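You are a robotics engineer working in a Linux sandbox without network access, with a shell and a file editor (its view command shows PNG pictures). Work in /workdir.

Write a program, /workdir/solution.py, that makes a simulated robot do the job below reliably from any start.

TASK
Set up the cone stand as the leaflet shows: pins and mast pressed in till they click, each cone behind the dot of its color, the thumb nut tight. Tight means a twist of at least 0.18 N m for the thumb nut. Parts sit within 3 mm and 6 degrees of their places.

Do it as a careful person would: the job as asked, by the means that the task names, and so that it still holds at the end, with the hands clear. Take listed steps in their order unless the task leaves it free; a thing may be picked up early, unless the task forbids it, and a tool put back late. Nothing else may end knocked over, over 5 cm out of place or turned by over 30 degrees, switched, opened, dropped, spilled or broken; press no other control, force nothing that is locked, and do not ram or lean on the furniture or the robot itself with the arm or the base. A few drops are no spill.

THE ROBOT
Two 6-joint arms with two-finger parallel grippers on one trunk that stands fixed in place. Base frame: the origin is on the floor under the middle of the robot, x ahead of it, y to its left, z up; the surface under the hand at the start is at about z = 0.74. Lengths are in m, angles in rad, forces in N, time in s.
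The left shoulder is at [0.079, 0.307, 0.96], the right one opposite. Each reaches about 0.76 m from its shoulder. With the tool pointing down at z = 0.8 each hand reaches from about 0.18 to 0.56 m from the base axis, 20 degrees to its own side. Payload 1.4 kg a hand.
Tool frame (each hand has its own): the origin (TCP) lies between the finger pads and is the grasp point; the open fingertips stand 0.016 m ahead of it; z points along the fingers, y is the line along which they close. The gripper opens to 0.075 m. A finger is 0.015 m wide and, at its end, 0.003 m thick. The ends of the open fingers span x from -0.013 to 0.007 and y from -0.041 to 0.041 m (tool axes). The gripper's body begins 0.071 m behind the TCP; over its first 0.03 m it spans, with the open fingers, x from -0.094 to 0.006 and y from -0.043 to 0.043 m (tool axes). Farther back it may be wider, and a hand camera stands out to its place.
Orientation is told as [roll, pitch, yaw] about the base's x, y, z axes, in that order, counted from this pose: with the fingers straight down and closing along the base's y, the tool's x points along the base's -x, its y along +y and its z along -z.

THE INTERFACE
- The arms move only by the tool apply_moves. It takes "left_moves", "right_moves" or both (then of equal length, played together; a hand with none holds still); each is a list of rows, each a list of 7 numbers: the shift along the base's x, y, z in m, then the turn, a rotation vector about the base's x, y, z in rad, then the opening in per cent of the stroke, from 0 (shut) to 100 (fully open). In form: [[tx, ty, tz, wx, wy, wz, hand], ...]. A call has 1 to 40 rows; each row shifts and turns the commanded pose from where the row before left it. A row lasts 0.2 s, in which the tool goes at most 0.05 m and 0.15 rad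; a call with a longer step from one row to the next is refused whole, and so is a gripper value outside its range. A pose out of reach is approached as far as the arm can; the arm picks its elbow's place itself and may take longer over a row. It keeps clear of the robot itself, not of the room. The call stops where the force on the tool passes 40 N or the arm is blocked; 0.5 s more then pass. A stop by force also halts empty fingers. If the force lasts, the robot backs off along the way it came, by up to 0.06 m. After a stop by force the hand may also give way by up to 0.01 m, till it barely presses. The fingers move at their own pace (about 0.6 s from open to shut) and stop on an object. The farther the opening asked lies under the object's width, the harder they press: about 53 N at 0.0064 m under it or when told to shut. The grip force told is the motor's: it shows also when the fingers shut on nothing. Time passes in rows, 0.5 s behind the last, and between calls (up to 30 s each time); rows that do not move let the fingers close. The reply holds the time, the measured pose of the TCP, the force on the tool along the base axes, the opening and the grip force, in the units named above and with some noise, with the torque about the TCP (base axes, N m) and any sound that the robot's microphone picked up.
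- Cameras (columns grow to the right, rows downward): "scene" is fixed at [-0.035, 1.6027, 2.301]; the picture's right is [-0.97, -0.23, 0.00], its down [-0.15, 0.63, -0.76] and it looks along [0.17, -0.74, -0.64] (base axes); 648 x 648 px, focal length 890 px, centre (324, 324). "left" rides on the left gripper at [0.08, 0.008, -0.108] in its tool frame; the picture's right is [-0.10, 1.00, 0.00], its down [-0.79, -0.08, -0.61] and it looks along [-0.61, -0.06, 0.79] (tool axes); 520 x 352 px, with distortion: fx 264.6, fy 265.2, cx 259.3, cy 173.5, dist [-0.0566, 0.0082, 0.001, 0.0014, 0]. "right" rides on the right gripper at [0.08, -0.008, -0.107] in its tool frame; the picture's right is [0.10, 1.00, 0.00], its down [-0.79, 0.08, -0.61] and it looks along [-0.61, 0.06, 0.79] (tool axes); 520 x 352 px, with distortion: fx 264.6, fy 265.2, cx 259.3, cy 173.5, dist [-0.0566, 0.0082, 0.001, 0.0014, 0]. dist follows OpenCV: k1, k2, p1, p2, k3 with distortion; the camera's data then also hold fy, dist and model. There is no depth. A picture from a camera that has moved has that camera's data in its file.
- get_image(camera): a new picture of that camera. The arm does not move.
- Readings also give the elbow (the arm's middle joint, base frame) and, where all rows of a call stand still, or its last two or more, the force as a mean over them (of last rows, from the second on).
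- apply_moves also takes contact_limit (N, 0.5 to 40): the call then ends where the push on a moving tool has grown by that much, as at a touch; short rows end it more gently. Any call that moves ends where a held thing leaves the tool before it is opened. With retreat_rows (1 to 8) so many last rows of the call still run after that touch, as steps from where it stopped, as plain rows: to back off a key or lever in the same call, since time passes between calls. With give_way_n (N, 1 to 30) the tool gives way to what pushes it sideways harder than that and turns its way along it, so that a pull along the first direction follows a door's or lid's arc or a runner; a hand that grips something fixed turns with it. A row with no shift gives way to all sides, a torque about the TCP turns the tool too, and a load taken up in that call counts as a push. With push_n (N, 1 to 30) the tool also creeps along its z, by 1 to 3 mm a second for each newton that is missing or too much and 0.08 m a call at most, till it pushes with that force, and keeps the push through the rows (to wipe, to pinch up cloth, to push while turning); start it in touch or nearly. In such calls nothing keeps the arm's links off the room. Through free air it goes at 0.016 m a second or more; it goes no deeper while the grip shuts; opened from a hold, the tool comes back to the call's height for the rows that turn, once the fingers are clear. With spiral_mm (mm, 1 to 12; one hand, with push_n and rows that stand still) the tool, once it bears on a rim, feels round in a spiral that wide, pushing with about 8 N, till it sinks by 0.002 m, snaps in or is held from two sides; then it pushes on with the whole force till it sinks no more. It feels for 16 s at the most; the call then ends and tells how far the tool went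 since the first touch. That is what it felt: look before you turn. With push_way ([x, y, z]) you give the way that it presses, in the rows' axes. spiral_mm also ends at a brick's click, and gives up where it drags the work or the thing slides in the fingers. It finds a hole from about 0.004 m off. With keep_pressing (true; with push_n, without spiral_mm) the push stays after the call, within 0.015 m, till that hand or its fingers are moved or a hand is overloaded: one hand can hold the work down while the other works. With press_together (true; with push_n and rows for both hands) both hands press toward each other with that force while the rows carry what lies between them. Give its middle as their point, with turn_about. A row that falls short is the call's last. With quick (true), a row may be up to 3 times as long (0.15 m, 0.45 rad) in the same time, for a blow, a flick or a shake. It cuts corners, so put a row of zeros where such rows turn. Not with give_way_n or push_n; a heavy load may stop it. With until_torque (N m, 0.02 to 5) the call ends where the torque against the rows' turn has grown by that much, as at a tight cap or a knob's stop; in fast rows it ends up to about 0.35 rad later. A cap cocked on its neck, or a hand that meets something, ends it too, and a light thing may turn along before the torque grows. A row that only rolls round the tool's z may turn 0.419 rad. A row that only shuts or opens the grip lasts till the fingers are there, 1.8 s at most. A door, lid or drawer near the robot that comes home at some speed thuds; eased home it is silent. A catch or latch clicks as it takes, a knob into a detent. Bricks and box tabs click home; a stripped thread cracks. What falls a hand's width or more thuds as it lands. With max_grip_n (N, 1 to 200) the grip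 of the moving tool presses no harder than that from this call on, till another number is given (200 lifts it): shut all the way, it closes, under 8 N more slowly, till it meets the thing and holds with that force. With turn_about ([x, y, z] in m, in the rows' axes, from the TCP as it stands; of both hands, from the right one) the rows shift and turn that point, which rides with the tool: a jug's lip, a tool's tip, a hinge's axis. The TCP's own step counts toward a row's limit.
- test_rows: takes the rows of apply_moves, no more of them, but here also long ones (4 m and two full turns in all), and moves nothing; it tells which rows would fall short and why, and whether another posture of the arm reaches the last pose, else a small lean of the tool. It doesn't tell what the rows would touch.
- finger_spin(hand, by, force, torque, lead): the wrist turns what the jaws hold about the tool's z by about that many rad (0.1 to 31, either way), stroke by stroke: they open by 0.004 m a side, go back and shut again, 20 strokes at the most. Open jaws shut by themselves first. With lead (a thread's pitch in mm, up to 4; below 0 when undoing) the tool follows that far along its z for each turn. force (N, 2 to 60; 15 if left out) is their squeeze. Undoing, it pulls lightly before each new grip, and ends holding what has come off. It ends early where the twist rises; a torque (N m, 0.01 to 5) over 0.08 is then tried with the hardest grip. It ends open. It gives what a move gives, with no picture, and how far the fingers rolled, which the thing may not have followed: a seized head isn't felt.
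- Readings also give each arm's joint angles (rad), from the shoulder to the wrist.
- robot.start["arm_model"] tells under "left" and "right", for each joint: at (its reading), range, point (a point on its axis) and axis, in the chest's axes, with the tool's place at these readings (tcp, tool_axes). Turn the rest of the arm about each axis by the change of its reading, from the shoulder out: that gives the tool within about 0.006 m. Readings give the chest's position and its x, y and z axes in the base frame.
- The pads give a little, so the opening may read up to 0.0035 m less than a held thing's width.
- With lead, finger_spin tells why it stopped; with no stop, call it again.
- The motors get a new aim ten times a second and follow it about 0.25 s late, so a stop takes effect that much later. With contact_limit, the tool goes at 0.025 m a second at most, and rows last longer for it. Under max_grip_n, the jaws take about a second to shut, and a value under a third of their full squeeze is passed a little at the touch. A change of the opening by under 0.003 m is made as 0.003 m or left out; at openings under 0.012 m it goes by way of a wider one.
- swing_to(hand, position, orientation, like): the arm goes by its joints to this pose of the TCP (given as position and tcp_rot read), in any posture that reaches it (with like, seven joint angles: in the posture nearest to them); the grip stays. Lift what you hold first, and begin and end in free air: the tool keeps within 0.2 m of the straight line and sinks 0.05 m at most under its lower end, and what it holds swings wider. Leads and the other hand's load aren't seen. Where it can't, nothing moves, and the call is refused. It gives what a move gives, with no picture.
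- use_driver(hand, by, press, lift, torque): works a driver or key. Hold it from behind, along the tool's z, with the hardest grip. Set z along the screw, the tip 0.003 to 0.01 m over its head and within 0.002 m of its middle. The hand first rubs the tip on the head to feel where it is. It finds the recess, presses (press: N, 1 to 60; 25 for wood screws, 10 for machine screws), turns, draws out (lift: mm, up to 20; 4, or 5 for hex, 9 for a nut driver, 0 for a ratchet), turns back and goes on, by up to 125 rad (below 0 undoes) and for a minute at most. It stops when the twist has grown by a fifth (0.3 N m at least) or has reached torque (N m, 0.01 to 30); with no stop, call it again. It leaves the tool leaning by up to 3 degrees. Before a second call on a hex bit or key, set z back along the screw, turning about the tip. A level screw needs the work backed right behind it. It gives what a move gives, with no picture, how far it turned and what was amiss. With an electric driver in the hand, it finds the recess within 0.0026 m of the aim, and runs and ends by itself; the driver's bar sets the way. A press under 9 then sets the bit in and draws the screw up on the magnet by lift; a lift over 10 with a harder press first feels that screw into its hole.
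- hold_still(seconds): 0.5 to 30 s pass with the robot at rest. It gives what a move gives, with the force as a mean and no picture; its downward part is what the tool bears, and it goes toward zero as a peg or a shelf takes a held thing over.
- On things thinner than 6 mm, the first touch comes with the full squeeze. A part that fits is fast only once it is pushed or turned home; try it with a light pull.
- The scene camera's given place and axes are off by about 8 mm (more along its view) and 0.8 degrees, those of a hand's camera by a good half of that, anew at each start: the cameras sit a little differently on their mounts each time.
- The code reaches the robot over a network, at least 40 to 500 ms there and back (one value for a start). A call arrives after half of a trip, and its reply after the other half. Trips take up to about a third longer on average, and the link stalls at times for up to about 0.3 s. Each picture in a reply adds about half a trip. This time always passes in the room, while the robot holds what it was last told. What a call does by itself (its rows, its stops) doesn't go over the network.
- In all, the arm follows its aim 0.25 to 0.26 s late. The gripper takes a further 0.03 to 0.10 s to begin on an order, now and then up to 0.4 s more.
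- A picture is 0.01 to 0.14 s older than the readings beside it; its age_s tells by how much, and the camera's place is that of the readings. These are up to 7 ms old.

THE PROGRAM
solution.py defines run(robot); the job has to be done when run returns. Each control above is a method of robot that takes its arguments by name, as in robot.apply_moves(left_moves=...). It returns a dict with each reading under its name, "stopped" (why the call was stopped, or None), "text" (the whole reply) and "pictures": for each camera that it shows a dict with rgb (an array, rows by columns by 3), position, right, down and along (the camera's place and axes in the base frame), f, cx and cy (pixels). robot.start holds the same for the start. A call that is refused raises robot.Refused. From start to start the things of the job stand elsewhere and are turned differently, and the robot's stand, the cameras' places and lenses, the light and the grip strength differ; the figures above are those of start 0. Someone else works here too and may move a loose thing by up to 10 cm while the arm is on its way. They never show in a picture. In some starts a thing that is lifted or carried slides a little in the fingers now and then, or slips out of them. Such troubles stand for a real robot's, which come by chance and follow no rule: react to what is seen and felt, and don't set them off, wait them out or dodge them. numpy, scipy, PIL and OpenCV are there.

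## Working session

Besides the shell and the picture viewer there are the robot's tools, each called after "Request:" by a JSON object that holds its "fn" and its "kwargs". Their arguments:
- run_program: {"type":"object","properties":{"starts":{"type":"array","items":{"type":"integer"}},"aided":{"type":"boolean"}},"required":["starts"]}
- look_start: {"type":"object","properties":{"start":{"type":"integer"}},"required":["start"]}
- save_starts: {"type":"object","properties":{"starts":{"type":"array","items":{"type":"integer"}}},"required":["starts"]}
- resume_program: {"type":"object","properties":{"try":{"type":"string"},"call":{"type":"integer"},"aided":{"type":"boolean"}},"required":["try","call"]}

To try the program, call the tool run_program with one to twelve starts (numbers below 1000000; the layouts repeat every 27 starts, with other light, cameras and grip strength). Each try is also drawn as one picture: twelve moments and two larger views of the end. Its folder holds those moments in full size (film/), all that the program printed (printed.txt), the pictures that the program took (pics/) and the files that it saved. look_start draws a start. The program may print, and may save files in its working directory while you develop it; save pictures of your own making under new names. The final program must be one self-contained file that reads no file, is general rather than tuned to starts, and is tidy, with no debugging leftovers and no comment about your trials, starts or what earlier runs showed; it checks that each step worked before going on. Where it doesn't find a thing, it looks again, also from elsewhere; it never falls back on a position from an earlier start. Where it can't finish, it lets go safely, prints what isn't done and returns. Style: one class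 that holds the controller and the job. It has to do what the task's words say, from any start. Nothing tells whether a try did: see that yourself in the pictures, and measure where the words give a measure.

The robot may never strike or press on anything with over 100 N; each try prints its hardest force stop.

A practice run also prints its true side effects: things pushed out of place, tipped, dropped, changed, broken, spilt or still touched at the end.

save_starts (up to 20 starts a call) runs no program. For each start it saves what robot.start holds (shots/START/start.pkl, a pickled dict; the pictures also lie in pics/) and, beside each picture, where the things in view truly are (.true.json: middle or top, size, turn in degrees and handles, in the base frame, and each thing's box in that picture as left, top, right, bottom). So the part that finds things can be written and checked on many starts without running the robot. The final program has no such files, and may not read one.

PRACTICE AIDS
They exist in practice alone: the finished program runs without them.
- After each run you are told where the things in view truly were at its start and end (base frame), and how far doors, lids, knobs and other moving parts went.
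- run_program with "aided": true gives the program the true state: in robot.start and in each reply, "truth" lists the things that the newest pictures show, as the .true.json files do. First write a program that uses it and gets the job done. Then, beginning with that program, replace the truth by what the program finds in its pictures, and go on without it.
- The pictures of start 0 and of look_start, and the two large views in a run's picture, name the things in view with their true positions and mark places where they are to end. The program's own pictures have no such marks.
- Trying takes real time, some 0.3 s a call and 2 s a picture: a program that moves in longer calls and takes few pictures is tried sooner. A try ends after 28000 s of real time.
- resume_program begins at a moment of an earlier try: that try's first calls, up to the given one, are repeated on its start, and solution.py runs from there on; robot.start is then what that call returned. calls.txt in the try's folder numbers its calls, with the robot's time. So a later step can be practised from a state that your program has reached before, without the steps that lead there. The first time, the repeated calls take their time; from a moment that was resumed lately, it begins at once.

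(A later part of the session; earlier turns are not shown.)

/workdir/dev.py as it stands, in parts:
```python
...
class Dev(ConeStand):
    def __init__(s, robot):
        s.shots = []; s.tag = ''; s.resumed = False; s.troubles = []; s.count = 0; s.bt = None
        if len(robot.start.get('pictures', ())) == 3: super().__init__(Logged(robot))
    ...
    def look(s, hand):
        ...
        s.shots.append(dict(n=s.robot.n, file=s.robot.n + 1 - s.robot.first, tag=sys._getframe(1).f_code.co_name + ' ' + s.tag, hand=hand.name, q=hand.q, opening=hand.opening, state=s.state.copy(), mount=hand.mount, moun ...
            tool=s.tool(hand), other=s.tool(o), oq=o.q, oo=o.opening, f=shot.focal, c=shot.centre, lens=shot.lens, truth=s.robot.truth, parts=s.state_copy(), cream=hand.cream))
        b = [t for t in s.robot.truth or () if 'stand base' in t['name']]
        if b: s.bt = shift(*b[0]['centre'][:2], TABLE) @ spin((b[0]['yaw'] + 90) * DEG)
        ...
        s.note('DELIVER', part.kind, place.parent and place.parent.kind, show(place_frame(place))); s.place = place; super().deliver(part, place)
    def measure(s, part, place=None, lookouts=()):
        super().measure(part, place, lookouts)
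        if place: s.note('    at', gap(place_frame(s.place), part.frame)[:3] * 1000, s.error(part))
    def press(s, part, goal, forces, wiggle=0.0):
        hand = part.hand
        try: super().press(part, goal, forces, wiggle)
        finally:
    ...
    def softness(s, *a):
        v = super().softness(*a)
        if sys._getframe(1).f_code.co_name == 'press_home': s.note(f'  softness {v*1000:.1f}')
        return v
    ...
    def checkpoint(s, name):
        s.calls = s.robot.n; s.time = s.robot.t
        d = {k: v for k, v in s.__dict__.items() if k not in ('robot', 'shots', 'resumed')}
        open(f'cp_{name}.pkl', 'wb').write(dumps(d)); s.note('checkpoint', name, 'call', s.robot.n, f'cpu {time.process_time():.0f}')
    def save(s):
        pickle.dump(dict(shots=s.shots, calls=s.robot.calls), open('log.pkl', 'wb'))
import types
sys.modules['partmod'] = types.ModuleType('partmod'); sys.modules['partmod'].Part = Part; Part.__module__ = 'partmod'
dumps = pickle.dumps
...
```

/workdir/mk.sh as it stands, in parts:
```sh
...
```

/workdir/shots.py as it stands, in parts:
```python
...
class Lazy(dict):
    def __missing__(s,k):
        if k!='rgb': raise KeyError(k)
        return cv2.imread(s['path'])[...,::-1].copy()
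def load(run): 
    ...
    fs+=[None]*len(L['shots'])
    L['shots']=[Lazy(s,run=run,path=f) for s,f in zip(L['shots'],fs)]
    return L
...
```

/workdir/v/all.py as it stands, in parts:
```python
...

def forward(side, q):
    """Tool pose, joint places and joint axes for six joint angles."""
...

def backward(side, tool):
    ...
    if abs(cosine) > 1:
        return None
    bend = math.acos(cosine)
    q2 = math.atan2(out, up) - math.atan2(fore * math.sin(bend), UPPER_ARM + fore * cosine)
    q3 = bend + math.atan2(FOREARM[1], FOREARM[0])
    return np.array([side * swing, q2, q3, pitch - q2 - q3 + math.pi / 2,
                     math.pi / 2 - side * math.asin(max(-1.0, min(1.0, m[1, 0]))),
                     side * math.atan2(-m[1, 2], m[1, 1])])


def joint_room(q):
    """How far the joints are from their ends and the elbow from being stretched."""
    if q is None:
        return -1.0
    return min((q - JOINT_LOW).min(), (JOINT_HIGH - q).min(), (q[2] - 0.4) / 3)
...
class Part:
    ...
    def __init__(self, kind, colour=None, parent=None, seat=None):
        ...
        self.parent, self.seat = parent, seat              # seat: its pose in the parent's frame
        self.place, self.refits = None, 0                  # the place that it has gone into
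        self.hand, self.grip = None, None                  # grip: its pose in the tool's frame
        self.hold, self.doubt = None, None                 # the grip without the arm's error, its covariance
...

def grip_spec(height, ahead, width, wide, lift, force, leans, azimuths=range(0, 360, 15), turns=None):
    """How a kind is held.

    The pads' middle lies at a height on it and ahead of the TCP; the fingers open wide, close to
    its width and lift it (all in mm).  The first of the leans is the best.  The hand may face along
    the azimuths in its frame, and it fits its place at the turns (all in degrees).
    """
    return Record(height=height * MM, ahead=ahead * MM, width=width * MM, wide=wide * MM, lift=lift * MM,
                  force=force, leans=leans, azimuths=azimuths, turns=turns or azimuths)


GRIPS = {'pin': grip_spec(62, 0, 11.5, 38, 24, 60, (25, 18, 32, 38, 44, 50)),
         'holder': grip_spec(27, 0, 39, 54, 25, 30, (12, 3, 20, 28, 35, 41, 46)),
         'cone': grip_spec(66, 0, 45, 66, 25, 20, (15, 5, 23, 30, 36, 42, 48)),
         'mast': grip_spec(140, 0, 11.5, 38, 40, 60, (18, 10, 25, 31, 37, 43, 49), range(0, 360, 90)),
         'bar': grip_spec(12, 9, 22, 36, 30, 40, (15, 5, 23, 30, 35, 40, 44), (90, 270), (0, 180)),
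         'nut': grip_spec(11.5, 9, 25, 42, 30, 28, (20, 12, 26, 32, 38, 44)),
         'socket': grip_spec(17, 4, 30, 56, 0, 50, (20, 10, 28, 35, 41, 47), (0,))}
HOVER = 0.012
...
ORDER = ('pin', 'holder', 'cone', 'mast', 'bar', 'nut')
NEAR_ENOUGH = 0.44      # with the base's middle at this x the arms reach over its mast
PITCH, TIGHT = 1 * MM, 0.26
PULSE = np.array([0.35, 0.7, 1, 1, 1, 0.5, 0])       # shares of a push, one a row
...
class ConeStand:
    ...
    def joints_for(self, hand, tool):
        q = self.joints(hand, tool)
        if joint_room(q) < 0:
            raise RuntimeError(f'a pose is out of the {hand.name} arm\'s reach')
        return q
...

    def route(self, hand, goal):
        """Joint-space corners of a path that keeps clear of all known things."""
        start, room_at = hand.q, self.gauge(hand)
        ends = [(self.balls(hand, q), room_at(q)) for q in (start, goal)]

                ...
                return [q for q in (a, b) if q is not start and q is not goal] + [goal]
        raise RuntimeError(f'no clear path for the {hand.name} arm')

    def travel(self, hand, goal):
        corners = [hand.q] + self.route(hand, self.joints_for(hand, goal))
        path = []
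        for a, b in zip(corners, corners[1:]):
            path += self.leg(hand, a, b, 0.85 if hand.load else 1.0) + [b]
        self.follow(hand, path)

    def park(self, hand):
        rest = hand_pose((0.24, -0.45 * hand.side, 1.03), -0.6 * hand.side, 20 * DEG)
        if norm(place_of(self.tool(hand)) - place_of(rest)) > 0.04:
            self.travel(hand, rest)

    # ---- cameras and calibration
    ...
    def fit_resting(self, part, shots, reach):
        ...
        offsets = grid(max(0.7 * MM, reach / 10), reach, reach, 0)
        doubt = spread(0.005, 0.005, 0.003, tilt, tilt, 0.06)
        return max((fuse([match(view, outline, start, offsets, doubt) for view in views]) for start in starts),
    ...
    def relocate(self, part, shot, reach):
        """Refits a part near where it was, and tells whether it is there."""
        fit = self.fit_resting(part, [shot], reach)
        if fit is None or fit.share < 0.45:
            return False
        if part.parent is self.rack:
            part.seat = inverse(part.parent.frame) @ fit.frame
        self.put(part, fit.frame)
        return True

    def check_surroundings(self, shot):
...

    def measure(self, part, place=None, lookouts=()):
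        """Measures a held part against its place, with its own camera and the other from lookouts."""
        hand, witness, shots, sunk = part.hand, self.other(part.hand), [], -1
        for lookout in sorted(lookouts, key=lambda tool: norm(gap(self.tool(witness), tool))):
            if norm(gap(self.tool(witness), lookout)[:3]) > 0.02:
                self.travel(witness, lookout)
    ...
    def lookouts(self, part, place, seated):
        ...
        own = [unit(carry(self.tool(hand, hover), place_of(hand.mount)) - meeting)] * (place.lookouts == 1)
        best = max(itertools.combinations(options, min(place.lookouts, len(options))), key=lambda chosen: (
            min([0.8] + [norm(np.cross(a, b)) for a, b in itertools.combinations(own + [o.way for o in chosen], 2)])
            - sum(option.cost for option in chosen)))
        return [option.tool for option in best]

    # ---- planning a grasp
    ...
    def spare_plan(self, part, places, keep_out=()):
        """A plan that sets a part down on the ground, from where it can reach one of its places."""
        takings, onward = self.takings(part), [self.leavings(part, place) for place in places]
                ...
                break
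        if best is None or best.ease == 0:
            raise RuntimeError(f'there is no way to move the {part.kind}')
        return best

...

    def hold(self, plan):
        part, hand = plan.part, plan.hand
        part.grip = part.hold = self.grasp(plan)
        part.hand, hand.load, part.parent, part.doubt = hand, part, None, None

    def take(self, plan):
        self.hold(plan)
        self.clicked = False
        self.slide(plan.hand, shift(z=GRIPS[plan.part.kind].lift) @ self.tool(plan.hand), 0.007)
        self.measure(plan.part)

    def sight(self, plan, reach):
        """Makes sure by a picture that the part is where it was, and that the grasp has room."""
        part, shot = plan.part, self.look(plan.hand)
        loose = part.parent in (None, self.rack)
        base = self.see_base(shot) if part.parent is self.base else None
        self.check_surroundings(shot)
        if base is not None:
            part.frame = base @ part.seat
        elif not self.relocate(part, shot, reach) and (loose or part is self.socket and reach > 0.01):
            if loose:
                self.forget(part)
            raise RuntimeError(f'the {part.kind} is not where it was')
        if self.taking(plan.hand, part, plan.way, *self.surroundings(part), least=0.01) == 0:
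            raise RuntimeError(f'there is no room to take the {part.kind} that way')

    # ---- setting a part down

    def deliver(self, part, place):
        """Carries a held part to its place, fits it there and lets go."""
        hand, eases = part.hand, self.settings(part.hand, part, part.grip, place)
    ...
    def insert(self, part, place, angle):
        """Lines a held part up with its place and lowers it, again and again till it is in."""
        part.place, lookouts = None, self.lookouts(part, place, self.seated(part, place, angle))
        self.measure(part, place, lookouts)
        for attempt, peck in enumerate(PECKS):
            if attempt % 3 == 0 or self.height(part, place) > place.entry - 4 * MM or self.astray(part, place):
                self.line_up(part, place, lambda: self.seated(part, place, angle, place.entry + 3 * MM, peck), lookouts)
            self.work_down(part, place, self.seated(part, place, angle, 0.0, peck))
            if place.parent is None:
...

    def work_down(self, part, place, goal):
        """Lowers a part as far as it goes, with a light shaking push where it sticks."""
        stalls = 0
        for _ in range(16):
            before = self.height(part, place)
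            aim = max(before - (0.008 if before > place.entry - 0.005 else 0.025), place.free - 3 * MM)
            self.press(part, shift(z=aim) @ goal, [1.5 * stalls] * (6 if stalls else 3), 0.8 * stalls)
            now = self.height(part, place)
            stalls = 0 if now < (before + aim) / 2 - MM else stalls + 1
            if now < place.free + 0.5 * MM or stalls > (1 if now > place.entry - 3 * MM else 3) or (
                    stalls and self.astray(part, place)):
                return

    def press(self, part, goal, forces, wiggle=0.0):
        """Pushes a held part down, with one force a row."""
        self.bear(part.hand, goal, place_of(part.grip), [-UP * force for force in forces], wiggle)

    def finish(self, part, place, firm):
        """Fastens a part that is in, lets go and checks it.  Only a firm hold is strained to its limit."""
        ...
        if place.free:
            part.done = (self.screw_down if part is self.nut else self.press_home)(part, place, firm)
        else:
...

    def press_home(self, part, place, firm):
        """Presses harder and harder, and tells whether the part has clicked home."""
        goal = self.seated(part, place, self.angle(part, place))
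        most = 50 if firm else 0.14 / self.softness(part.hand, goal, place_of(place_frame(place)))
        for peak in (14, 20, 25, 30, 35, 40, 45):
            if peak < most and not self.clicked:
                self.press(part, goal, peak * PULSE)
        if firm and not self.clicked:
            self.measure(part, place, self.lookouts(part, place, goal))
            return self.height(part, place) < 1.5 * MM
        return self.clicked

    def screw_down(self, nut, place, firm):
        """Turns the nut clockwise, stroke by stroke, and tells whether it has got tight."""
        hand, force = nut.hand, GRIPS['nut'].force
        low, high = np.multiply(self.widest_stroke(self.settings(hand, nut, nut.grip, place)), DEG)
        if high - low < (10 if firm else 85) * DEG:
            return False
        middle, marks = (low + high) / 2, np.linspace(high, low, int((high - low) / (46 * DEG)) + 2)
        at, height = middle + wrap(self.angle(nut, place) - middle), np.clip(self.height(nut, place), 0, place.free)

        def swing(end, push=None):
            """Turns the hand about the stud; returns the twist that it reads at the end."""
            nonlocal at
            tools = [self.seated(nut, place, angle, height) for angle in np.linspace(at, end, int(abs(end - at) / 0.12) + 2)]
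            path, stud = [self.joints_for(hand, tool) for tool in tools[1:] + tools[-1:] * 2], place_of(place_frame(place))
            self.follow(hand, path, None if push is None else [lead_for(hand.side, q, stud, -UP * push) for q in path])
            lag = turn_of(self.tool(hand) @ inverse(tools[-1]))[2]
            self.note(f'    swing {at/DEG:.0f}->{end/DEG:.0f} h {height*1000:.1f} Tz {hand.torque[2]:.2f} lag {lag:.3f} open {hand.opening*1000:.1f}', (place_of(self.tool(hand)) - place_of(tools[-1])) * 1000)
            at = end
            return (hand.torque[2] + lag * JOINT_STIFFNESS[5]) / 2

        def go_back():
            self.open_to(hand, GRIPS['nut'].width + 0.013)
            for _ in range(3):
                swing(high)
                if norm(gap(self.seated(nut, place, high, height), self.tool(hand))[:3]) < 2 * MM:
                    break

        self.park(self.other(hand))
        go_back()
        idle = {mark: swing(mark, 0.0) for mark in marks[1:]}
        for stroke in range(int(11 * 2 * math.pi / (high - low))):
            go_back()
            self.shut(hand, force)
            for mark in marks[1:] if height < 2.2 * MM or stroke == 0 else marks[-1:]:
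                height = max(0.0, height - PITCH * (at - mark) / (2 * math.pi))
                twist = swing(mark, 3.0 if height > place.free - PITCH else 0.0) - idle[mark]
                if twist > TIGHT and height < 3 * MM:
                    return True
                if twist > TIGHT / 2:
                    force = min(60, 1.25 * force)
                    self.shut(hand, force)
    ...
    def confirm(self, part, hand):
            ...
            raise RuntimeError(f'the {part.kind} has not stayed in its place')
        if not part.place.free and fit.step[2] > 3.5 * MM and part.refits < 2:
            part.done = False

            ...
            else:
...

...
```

```bash
cd /workdir && cat ed.py && cp -r src old/src_027 && cat > e5.py <<'E'
from ed import *
# ---- specs
sub(C, '''def grip_spec(height, ahead, width, wide, lift, force, leans, azimuths=range(0, 360, 15), turns=None):
    """How a kind is held.

    The pads' middle lies at a height on it and ahead of the TCP; the fingers open wide, close to
    its width and lift it (all in mm).  The first of the leans is the best.  The hand may face along
    the azimuths in its frame, and it fits its place at the turns (all in degrees).
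    """
    return Record(height=height * MM, ahead=ahead * MM, width=width * MM, wide=wide * MM, lift=lift * MM,
                  force=force, leans=leans, azimuths=azimuths, turns=turns or azimuths)


GRIPS = {'pin': grip_spec(62, 0, 11.5, 38, 24, 60, (25, 18, 32, 38, 44, 50)),
         'holder': grip_spec(27, 0, 39, 54, 25, 30, (12, 3, 20, 28, 35, 41, 46)),
         'cone': grip_spec(66, 0, 45, 66, 25, 20, (15, 5, 23, 30, 36, 42, 48)),
         'mast': grip_spec(140, 0, 11.5, 38, 40, 60, (18, 10, 25, 31, 37, 43, 49), range(0, 360, 90)),
         'bar': grip_spec(12, 9, 22, 36, 30, 40, (15, 5, 23, 30, 35, 40, 44), (90, 270), (0, 180)),
         'nut': grip_spec(11.5, 9, 25, 42, 30, 28, (20, 12, 26, 32, 38, 44)),
         'socket': grip_spec(17, 4, 30, 56, 0, 50, (20, 10, 28, 35, 41, 47), (0,))}''',
'''def grip_spec(height, ahead, width, wide, lift, force, weight, leans, azimuths=range(0, 360, 15), turns=None):
    """How a kind is held.

    The pads' middle lies at a height on it and ahead of the TCP; the fingers open wide, close to
    its width and lift it (all in mm).  The first of the leans is the best.  The hand may face along
    the azimuths in its frame, and it fits its place at the turns (all in degrees).
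    """
    return Record(height=height * MM, ahead=ahead * MM, width=width * MM, wide=wide * MM, lift=lift * MM,
                  force=force, weight=weight, leans=leans, azimuths=azimuths, turns=turns or azimuths)


GRIPS = {'pin': grip_spec(62, 0, 11.5, 38, 24, 60, 0.1, (25, 18, 32, 38, 44, 50)),
         'holder': grip_spec(27, 0, 39, 54, 25, 30, 0.15, (12, 3, 20, 28, 35, 41, 46)),
         'cone': grip_spec(66, 0, 45, 66, 25, 20, 0.3, (15, 5, 23, 30, 36, 42, 48)),
         'mast': grip_spec(140, 0, 11.5, 38, 44, 60, 0.55, (18, 10, 25, 31, 37, 43, 49), range(0, 360, 90)),
         'bar': grip_spec(12, 9, 22, 36, 30, 40, 0.3, (15, 5, 23, 30, 35, 40, 44), (90, 270), (0, 180)),
         'nut': grip_spec(11.5, 9, 25, 42, 30, 28, 0.05, (20, 12, 26, 32, 38, 44)),
         'socket': grip_spec(17, 4, 30, 56, 0, 50, 0.0, (20, 10, 28, 35, 41, 47), (0,))}''')
# ---- controller
sub(D, "NEAR_ENOUGH = 0.44      # with the base's middle at this x the arms reach over its mast\n", "")
sub(D, "        if joint_room(q) < 0:\n", "        if joint_room(q) < -0.035:\n")
method(D, 'send', '''
    def send(self, hand, path, quick=False):
        """Commands a row for each set of joint angles, or more where the step would be too long.

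        Returns why the arm was stopped, or None.
        """
        aims = [hand.aim]
        for q in path:
            step = gap(aims[-1], forward(hand.side, np.clip(q, JOINT_LOW + 0.003, JOINT_HIGH - 0.003))[0])
            count = int(max(norm(step[:3]) / 0.049, norm(step[3:]) / 0.148) / (3 if quick else 1)) + 1
            aims += [aims[-1] @ nudge(step * (k + 1) / count) for k in range(count)]
        rows = [[*(place_of(b) - place_of(a)).tolist(), *turn_of(b @ inverse(a)).tolist(), float(hand.order)]
                for a, b in zip(aims, aims[1:])]
        for first in range(0, len(rows), 40):
            stop = self.apply(hand, rows[first:first + 40], aims[min(first + 40, len(rows))], quick=quick)
            if stop:
                return stop
        return None
''')
method(D, 'follow', '''
    def droop(self, hand, q):
        """How far the joints hang behind their command, by the arm's own sag and by its load."""
        if hand.load is None:
            return hand.sag
        return hand.sag + lead_for(hand.side, q, place_of(forward(hand.side, q)[0]), UP * GRIPS[hand.load.kind].weight)

    def follow(self, hand, path, pushes=None, quick=False):
        """Takes the joints along a path, with the command ahead of them by their lag and their droop.

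        Both are learnt in free air.  In touch with something, pushes gives each row's further lead.
        """
        lead, aims = np.clip(self.aimed_joints(hand) - hand.q - self.droop(hand, hand.q), -hand.lag, hand.lag), []
        for before, q in zip([hand.q] + path, path):
            lead = np.clip(lead + 8 * (q - before), -hand.lag, hand.lag)
            aims.append(q + lead + self.droop(hand, q))
        distance = norm(path[-1] - hand.q)
        stop = self.send(hand, aims if pushes is None else np.add(aims, pushes), quick)
        self.check_hold(hand)
        if pushes is None:
            if stop:
                raise RuntimeError(f'the {hand.name} arm was stopped ({stop})')
            miss = np.clip(path[-1] - hand.q, -0.03, 0.03) * (abs(lead) == hand.lag)
            hand.sag = hand.sag + (0.7 if distance > 0.4 else 0.5) * miss
            hand.lag = np.clip(hand.lag + 0.1 * miss * np.sign(lead), 0.5 * JOINT_LAG, 1.6 * JOINT_LAG)
''')
method(D, 'bear', '''
    def bear(self, hand, goal, point, forces, wiggle=0.0, quick=False):
        """Moves toward a pose while a point in the tool's frame pushes with one force a row."""
        path = self.straight(hand, self.tool(hand), goal, 0.006)
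        path += path[-1:] * (len(forces) - len(path))
        forces = [forces[0]] * (len(path) - len(forces)) + list(forces)
        self.follow(hand, path, [lead_for(hand.side, path[-1], carry(goal, point), force)
                                 + wiggle * hand.lag * (1, 1, -1, 1, 1, 1) * (-1) ** k * (k < len(path) - 1)
                                 for k, force in enumerate(forces)], quick)
''')
sub(D, '''    def route(self, hand, goal):
        """Joint-space corners of a path that keeps clear of all known things."""
        start, room_at = hand.q, self.gauge(hand)
''', '''    def route(self, hand, start, goal):
        """Joint-space corners of a path that keeps clear of all known things, or None."""
        room_at = self.gauge(hand)
''')
sub(D, '''        raise RuntimeError(f'no clear path for the {hand.name} arm')

    def travel(self, hand, goal):
        corners = [hand.q] + self.route(hand, self.joints_for(hand, goal))
        path = []
        for a, b in zip(corners, corners[1:]):
''', '''        return None

    def travel(self, hand, goal):
        """Takes the tool to a pose through free air, by way of its rest if there is no shorter path."""
        end, rest = self.joints_for(hand, goal), self.joints_for(hand, rest_pose(hand.side))
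        corners, path = self.route(hand, hand.q, end), []
        if corners is None:
            legs = self.route(hand, hand.q, rest), self.route(hand, rest, end)
            if None in legs:
                raise RuntimeError(f'no clear path for the {hand.name} arm')
            corners = legs[0] + legs[1]
        for a, b in zip([hand.q] + corners, corners):
''')
method(D, 'park', '''
    def park(self, hand):
        if norm(place_of(self.tool(hand) - rest_pose(hand.side))) > 0.04:
            self.travel(hand, rest_pose(hand.side))
''')
sub(A, '''def forward(side, q):''', '''def rest_pose(side):
    return hand_pose((0.24, -0.45 * side, 1.03), -0.6 * side, 20 * DEG)


def forward(side, q):''')
# ---- seeing
sub(E_, "doubt = spread(0.005, 0.005, 0.003, tilt, tilt, 0.06)", "doubt = spread(0.005, 0.005, 0.003, tilt, tilt, 0.06 if part.parent is None else 0.002)")
sub(E_, '''        """Refits a part near where it was, and tells whether it is there."""
        fit = self.fit_resting(part, [shot], reach)
        if fit is None or fit.share < 0.45:
            return False
        if part.parent is self.rack:
            part.seat = inverse(part.parent.frame) @ fit.frame
        self.put(part, fit.frame)
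        return True
''', '''        """Refits a part near where it was, and tells whether it is there; None if it is hidden."""
        fit = self.fit_resting(part, [shot], reach)
        if fit is None:
            return None
        if fit.share > 0.45 and not part.place:
            if part.parent is self.rack:
                part.seat = inverse(part.parent.frame) @ fit.frame
            self.put(part, fit.frame)
        return bool(fit.share > 0.45)
''')
sub(E_, '''    def measure(self, part, place=None, lookouts=()):
        """Measures a held part against its place, with its own camera and the other from lookouts."""
        hand, witness, shots, sunk = part.hand, self.other(part.hand), [], -1
        for lookout in sorted(lookouts, key=lambda tool: norm(gap(self.tool(witness), tool))):
''', '''    def measure(self, part, place=None, lookouts=(), most=1):
        """Measures a held part against its place, with its own camera and from the nearest lookouts."""
        hand, witness, shots, sunk = part.hand, self.other(part.hand), [], -1
        for lookout in sorted(lookouts, key=lambda tool: norm(gap(self.tool(witness), tool)))[:most]:
''')
sub(E_, '''        best = max(itertools.combinations(options, min(place.lookouts, len(options))), key=lambda chosen: (
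            min([0.8] + [norm(np.cross(a, b)) for a, b in itertools.combinations(own + [o.way for o in chosen], 2)])
            - sum(option.cost for option in chosen)))
        return [option.tool for option in best]
''', '''
        def worth(chosen):
            ways = itertools.combinations(own + [option.way for option in chosen], 2)
            return min([0.8] + [norm(np.cross(a, b)) for a, b in ways]) - sum(option.cost for option in chosen)

        while True:
            best = max(itertools.combinations(options, min(place.lookouts, len(options))), key=worth)
            barred = [option.way for option in best
                      if self.route(witness, witness.q, self.joints(witness, option.tool)) is None]
            if not barred:
                return [option.tool for option in best]
            options = [option for option in options if norm(option.way - barred[0]) > 0.1]
''')
# ---- job
method(G, 'hold', '''
    def hold(self, plan):
        part, hand = plan.part, plan.hand
        part.grip = part.hold = self.grasp(plan)
        part.hand, hand.load, part.doubt = hand, part, None
''')
method(G, 'take', '''
    def take(self, plan):
        part, hand = plan.part, plan.hand
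        self.hold(plan)
        start, self.clicked = self.tool(hand), False
        if part.parent is self.rack:
            self.draw_out(part, start)
        part.parent = None
        self.slide(hand, shift(z=GRIPS[part.kind].lift) @ start, 0.007)
        self.measure(part)

    def draw_out(self, part, start):
        """Draws a part out of the rack in short steps, so that the rack stays down if it sticks."""
        hand, stalls, point = part.hand, 0, place_of(part.grip)
        while stalls < 5:
            before = self.tool(hand)[2, 3] - start[2, 3]
            if before > (SUNK[part.kind, 'rack'] - 5) * MM:
                return
            self.bear(hand, shift(z=before + 0.009) @ start, point, [0.3 * stalls * UP] * (5 if stalls else 2), 0.8 * stalls)
            stalls += self.tool(hand)[2, 3] - start[2, 3] < before + 0.003
            self.note('    draw', stalls, (place_of(self.tool(hand)) - place_of(start)) * 1000, turn_of(self.tool(hand) @ inverse(start)) / DEG)
        self.bear(hand, start, point, [0 * UP] * 3)
        self.release(part, new_place(part.kind, self.rack, part.seat))
        raise RuntimeError(f'the {part.kind} sticks in the rack')
''')
method(G, 'sight', '''
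    def sight(self, plan, reach):
        """Makes sure by a picture that the part is where it was, and that the grasp has room."""
        part, shot = plan.part, self.look(plan.hand)
        loose = part.parent in (None, self.rack)
        base = None if loose else self.see_base(shot)
        self.check_surroundings(shot)
        there = base is not None or self.relocate(part, shot, reach)
        if base is not None:
            part.frame = base @ inverse(self.base.frame) @ part.frame
        if not there and (reach > 0.01 or loose and there is not None):
            if loose:
                self.forget(part)
            raise RuntimeError(f'the {part.kind} is not where it was')
        if self.taking(plan.hand, part, plan.way, *self.surroundings(part), least=0.01) == 0:
            raise RuntimeError(f'there is no room to take the {part.kind} that way')
''')
sub(G, '''            self.measure(part, place, lookouts)
            if off() < 1.8 + attempt / 3:''', '''            self.measure(part, place, lookouts, 2)
            if off() < 1.8 + attempt / 3:''')
method(G, 'work_down', '''
    def work_down(self, part, place, goal):
        """Lowers a part as far as it goes, shaking or scrubbing it where it sticks."""
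        stalls = 0
        for _ in range(20):
            before = self.height(part, place)
            inside = before < place.entry - 0.005
            aim = max(before - (0.025 if inside and place.slack > 0.8 * MM else 0.008), place.free - 3 * MM)
            if inside and stalls % 2:
                self.scrub(part, shift(z=aim) @ goal, 0.7 * (stalls - 1))
            else:
                self.press(part, shift(z=aim) @ goal, [1.5 * stalls] * (6 if stalls else 3), 0.8 * stalls)
            now = self.height(part, place)
            stalls = 0 if now < (before + aim) / 2 - MM else stalls + 1
            if now < place.free + 0.5 * MM or stalls > (1 if now > place.entry - 3 * MM else 3) or (
                    stalls and self.astray(part, place)):
                return
''')
method(G, 'press', '''
    def press(self, part, goal, forces, wiggle=0.0, quick=False):
        """Pushes a held part down, with one force a row."""
        self.bear(part.hand, goal, place_of(part.grip), [-UP * force for force in forces], wiggle, quick)

    def scrub(self, part, goal, force):
        """Presses a held part lightly down while the hand twists it to and fro and bears round its sides."""
        hand, frame, path, pushes = part.hand, goal @ part.grip, [], []
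        for k in range(1, 17):
            side = 1.3 * math.sin(math.pi * k / 16) * np.array([math.cos(1.2 * k), math.sin(1.2 * k), 0])
            path.append(self.joints_for(hand, frame @ spin(4.5 * DEG * math.sin(math.pi * k / 4)) @ inverse(part.grip)))
            pushes.append(lead_for(hand.side, path[-1], place_of(frame), side - UP * force))
        self.follow(hand, path, pushes)
''')
method(G, 'press_home', '''
    def press_home(self, part, place, firm):
        """Presses harder and harder, and tells whether the part has clicked home."""
        goal = self.seated(part, place, self.angle(part, place))
        most = (0.26 if firm else 0.19) / self.softness(part.hand, goal, place_of(place_frame(place)))
        for peak in (15, 21, 27, 32, 37, 42):
            if peak < most and not self.clicked:
                self.press(part, goal, peak * PULSE, quick=peak > 25)
        if firm and not self.clicked:
            self.measure(part, place, self.lookouts(part, place, goal))
            return part.refits > 2 and self.height(part, place) < 1.5 * MM
        return self.clicked
''')
method(G, 'screw_down', '''
    def screw_down(self, nut, place, firm):
        """Turns the nut clockwise, stroke by stroke, till it stands fast in two strokes in a row."""
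        hand, spec, force, fast = nut.hand, GRIPS['nut'], GRIPS['nut'].force, False
        low, high = np.multiply(self.widest_stroke(self.settings(hand, nut, nut.grip, place)), DEG)
        if high - low < (10 if firm else 85) * DEG:
            return False
        middle, marks = (low + high) / 2, np.linspace(high, low, int((high - low) / (46 * DEG)) + 2)
        at = middle + wrap(self.angle(nut, place) - middle)
        height = nut.seat[2, 3] - place.seat[2, 3] if firm else place.free
        nut.grip = pose(UP * spec.ahead, nut.grip[:3, :3]) @ shift(z=-spec.height)

        def swing(end, push=None):
            """Turns the hand about the stud, clear of the bar; returns the twist that it reads at the end."""
            nonlocal at
            tools = [self.seated(nut, place, angle, max(height, 3.5 * MM))
                     for angle in np.linspace(at, end, int(abs(end - at) / 0.135) + 2)]
            path, stud = [self.joints_for(hand, tool) for tool in tools[1:] + tools[-1:]], place_of(place_frame(place))
            self.follow(hand, path, None if push is None else [lead_for(hand.side, q, stud, -UP * push) for q in path])
            lag = turn_of(self.tool(hand) @ inverse(tools[-1]))[2]
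            self.note(f'    swing {at/DEG:.0f}->{end/DEG:.0f} h {height*1000:.1f} Tz {hand.torque[2]:.2f} lag {lag:.3f} open {hand.opening*1000:.1f}', (place_of(self.tool(hand)) - place_of(tools[-1])) * 1000)
            at = end
            return (hand.torque[2] + lag * JOINT_STIFFNESS[5]) / 2

        def go_back():
            self.open_to(hand, spec.width + 0.013)
            for _ in range(3):
                swing(high)
                if norm(gap(self.seated(nut, place, high, max(height, 3.5 * MM)), self.tool(hand))[:3]) < 2.5 * MM:
                    break

        self.park(self.other(hand))
        go_back()
        idle = {mark: swing(mark, 0.0) for mark in marks[1:]}
        for _ in range(int(11 * 2 * math.pi / (high - low))):
            go_back()
            self.shut(hand, force)
            for mark in marks[1:] if height < 1.3 * MM or fast else marks[-1:]:
                height = max(0.0, height - PITCH * (at - mark) / (2 * math.pi))
                twist = swing(mark, 3.0 if height > place.free - PITCH else 0.0) - idle[mark]
                if twist > TIGHT:
                    break
                if twist > TIGHT / 2:
                    force = min(60, 1.25 * force)
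                    self.shut(hand, force)
            if fast and twist > TIGHT:
                return True
            fast = twist > TIGHT
        return False
''')
sub(G, '''        if not part.place.free and fit.step[2] > 3.5 * MM and part.refits < 2:
            part.done = False
''', '''        if part.done and part.kind not in RACK_SEATS and fit.step[2] > 3 * MM and part.refits < 2:
            part.done, part.seat = False, part.seat @ shift(z=fit.step[2])
            self.put(part, part.parent.frame @ part.seat)
''')
sub(G, '''        for pull in np.arange(start[0, 3] - NEAR_ENOUGH + 0.035, 0.034, -0.005):''', '''        near = 0.395 - 0.7 * max(0.0, -0.06 - start[1, 3])    # the left arm has to reach its socket
        for pull in np.arange(start[0, 3] - near, 0.039, -0.005):''')
sub(G, "line((-0.06, -0.13, 0), (-0.06, 0.13, 0), 20)", "line((-0.048, -0.13, 0), (-0.048, 0.13, 0), 20)")
sub(G, '''            if plan.ease < 0.2:
                plan = self.spare_plan(plan.part, [place for place in places if place.colour == plan.part.colour])
''', '''            if plan.ease < 0.35 and plan.part.moves < 2:
                spare = self.spare_plan(plan.part, [place for place in places if place.colour == plan.part.colour])
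                plan = spare if spare and spare.ease > 1.4 * plan.ease else plan
''')
sub(G, '''                plan = self.spare_plan(loose[0], [], swept)
                self.take(plan)
''', '''                plan = self.spare_plan(loose[0], [], swept)
                if plan is None:
                    self.pulls += 4
                    return
                self.take(plan)
''')
sub(G, '''        part, hand = plan.part, plan.hand
        self.hold(plan)
        start,''', '''        part, hand = plan.part, plan.hand
        if plan.ease == 0:
            raise RuntimeError(f'there is no way to take the {part.kind}')
        self.hold(plan)
        part.moves += 1
        start,''')
sub(G, '''            if part.place:
                self.release(part, part.place)
            else:''', '''            if part.place or part.parent:
                self.release(part, part.place or new_place(part.kind, part.parent, part.seat))
            else:''')
sub(G, "        part.place, lookouts = None, self.lookouts(", "        part.place = part.parent = None\n        lookouts = self.lookouts(")
sub(C, "        self.place, self.refits = None, 0                  # the place that it has gone into\n", "        self.place, self.moves, self.refits = None, 0, 0   # place: the one that it has gone into\n")
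sub(F, '''        if best is None or best.ease == 0:
            raise RuntimeError(f'there is no way to move the {part.kind}')
        return best''', '''        return best if best and best.ease > 0 else None''')
sub(F, "from where it can reach one of its places.", "from where it can reach one of its places; or None.")
# ---- dev
P = '/workdir/dev.py'
sub(P, "parts=s.state_copy(), cream=hand.cream))", "parts=s.state_copy(), cream=hand.cream))\n        s.jpegs.append(cv2.imencode('.jpg', shot.rgb[..., ::-1], [cv2.IMWRITE_JPEG_QUALITY, 96, cv2.IMWRITE_JPEG_SAMPLING_FACTOR, cv2.IMWRITE_JPEG_SAMPLING_FACTOR_444])[1])")
sub(P, "s.shots = []; s.tag", "s.shots = []; s.jpegs = []; s.tag")
sub(P, "if k not in ('robot', 'shots', 'resumed')}\n        open(f'cp_{name}.pkl', 'wb').write(dumps(d));", "if k not in ('robot', 'shots', 'resumed', 'jpegs')}; samples = [h.sample for h in s.hands]\n        for h in s.hands: h.sample = Record(camera=h.sample.camera, hidden=h.sample.hidden, focal=h.sample.focal, centre=h.sample.centre, lens=h.sample.lens)\n        open(f'cp_{name}.pkl', 'wb').write(dumps(d));")
sub(P, "open('log.pkl', 'wb'))\n", "open('log.pkl', 'wb'))\n        for k in range(0, len(s.jpegs), 200): pickle.dump(s.jpegs[k:k + 200], open(f'jpegs{k // 200}.pkl', 'wb'))\n")
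sub(P, '''    def measure(s, part, place=None, lookouts=()):
        super().measure(part, place, lookouts)''', '''    def scrub(s, part, goal, force):
        super().scrub(part, goal, force); f = s.tool(part.hand) @ part.grip
        s.note(f'  press scrub {force:.1f} at', (place_of(f) - place_of(place_frame(s.place))) * 1000, 'rot', gap(goal @ part.grip, f)[3:] / DEG)
    def measure(s, part, place=None, lookouts=(), most=1):
        super().measure(part, place, lookouts, most)''')
sub(P, "def press(s, part, goal, forces, wiggle=0.0):", "def press(s, part, goal, forces, wiggle=0.0, quick=False):")
sub(P, "try: super().press(part, goal, forces, wiggle)", "try: super().press(part, goal, forces, wiggle, quick)")
sub('/workdir/shots.py', "        return cv2.imread(s['path'])[...,::-1].copy()", "        return (cv2.imread(s['path']) if s['path'] else cv2.imdecode(s['jpg'],1))[...,::-1].copy()")
sub('/workdir/shots.py', "    L['shots']=[Lazy(s,run=run,path=f) for s,f in zip(L['shots'],fs)]", "    J=sum([pickle.load(open(f,'rb')) for f in sorted(glob.glob(f'runs/{run}/jpegs*.pkl'))],[])+[None]*len(fs)\n    L['shots']=[Lazy(s,run=run,path=f,jpg=j) for s,f,j in zip(L['shots'],fs,J)]")
E
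python3 e5.py && ./mk.sh dev.py && python3 -c "import cv2;print(cv2.__version__, cv2.IMWRITE_JPEG_SAMPLING_FACTOR_444)"; grep -n "\.parent" src/*.py | cut -c1-170
```

```text
import re
def sub(path, old, new):
    t=open(path).read(); assert t.count(old)==1, (t.count(old), old[:60]); open(path,'w').write(t.replace(old,new))
def method(path, name, new):
    """replace a def (method or function) up to the next def/comment at the same indentation"""
    t=open(path).read(); m=re.search(r'^( *)(@staticmethod\n *)?def '+name+r'\(', t, re.M); ind=m.group(1)
    e=re.compile(r'\n\n+(?= {0,%d}\S)'%len(ind)).search(t, m.end()); end=e.start() if e else len(t.rstrip('\n'))
    if not new: end=e.end()
    open(path,'w').write(t[:m.start()]+new.strip('\n')+t[end:])
A,B,C,D,E_,F,G=['src/'+n+'.py' for n in 'a_geo b_vis c_parts d_ctl e_see f_plan g_job'.split()]
4.12.0 1118481
src/c_parts.py:108:        self.parent, self.seat = parent, seat              # seat: its pose in the parent's frame
src/c_parts.py:116:    sunk = SUNK.get((part.kind, part.parent and part.parent.kind), -1) * MM if sunk is None else sunk
src/c_parts.py:319:    return place.seat if place.parent is None else place.parent.frame @ place.seat
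src/d_ctl.py:325:            if child.parent is part:
src/d_ctl.py:330:        if part.parent is self.rack:
src/d_ctl.py:334:        part.parent = part.place = None
src/d_ctl.py:345:            if subject is not None and not part.hand and part.parent is not subject and (
src/d_ctl.py:346:                    corners[:, 2].max() < subject.frame[2, 3] + 0.008 or part is subject.parent
src/e_see.py:33:        return [part for part in self.parts if part.frame is None and part.parent is None]
src/e_see.py:80:        tilt = 0.15 if part.parent is None and part.kind in ('holder', 'bar', 'nut') else 0.015
src/e_see.py:83:                  for roll in ((0, -0.4, 0.4) if part.kind == 'bar' and part.parent is None else (0,))]
src/e_see.py:85:        doubt = spread(0.005, 0.005, 0.003, tilt, tilt, 0.06 if part.parent is None else 0.002)
src/e_see.py:95:            if part.parent is self.rack:
src/e_see.py:96:                part.seat = inverse(part.parent.frame) @ fit.frame
src/e_see.py:104:            if part.kind not in SECTIONS or part.frame is None or part.parent or part.hand:
src/e_see.py:185:        if place is not None and place.parent is not None:
src/e_see.py:196:        if place is not None and place.parent is not None and count > 60 and hits < 0.4 * count:
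src/e_see.py:211:        blocks = self.part_blocks([self.base, self.socket, place.parent, self.mast])
src/f_plan.py:39:        parent = part.parent if place is None else place.parent
src/f_plan.py:59:        fits += [(1, roll) for roll in (-9, 9, -17, 17) if part.parent is None]
src/g_job.py:36:        if part.parent is self.rack:
src/g_job.py:38:        part.parent = None
src/g_job.py:59:        loose = part.parent in (None, self.rack)
src/g_job.py:116:        part.place = part.parent = None
src/g_job.py:123:            if place.parent is None:
src/g_job.py:187:            part.done = place.parent is not None
src/g_job.py:258:        part.parent, part.seat = place.parent, place.seat @ shift(z=rest)
src/g_job.py:281:            self.put(part, part.parent.frame @ part.seat)
src/g_job.py:394:                   if held.kind == kind and (place.parent is None or place.colour == held.colour)]
src/g_job.py:402:            if part.place or part.parent:
src/g_job.py:403:                self.release(part, part.place or new_place(part.kind, part.parent, part.seat))
```

```bash
cd /workdir && ls && wc -l src/*.py && cat mk.sh
```

```text
__pycache__
a2.py
a3.py
a4.py
a5.py
a6.py
cal.pkl
cam.py
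dev.py
dump.py
dump.txt
dump2.py
e1.py
e2.py
e3.py
e4.py
e5.py
ed.py
kin.py
lg.sh
lib.py
mk.sh
mont.py
off.py
old
pics
runs
shots
shots.py
sm.py
solution.py
src
start0
t1.py
t10.py
t11.py
t12.py
t13.py
t14.py
t15.py
t16.py
t17.py
t18.py
t19.py
t2.py
t20.py
t21.py
t22.py
t23.py
t24.py
t25.py
t26.py
t27.py
t28.py
t29.py
t3.py
t30.py
t4.py
t5.py
t6.py
t7.py
t8.py
t9.py
v
vw.py
x1.py
x2.py
x3.py
x4.py
x5.py
xl.py
   270 src/a_geo.py
   318 src/b_vis.py
   319 src/c_parts.py
   447 src/d_ctl.py
   234 src/e_see.py
   179 src/f_plan.py
   465 src/g_job.py
  2232 total
#!/bin/bash
cd /workdir; cat src/[a-z]_*.py "$@" > solution.py; python3 -m py_compile solution.py
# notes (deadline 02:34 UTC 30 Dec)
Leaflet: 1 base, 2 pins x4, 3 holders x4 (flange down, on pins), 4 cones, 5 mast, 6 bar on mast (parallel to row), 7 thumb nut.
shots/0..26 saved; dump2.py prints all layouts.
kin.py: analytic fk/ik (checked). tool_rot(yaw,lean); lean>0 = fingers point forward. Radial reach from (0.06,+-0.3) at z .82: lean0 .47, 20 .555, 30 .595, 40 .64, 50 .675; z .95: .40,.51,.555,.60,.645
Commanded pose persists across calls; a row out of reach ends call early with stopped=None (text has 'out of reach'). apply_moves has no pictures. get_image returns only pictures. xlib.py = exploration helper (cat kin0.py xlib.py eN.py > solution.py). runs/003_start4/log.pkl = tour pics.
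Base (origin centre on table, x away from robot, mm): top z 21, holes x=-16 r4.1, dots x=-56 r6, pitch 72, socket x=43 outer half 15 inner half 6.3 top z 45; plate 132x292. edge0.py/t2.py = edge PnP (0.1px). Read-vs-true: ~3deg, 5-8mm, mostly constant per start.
runs/004_start6,11/log.pkl: finger pics (tag finger) + calibration poses (tag cal). Base is loose & may be moved by 'someone' early (start 11: +55mm).
Joints: backlash-like deadband mrad ~[5,14,11,11,9,8]; decaying dither (8 rows, 1.5x) gives ~0.7mm. Real time ~0.7 s per sim s, 2 starts ran in parallel.
'arm would meet the other arm' also cuts a call short (cmd pose then = where it got to).
```

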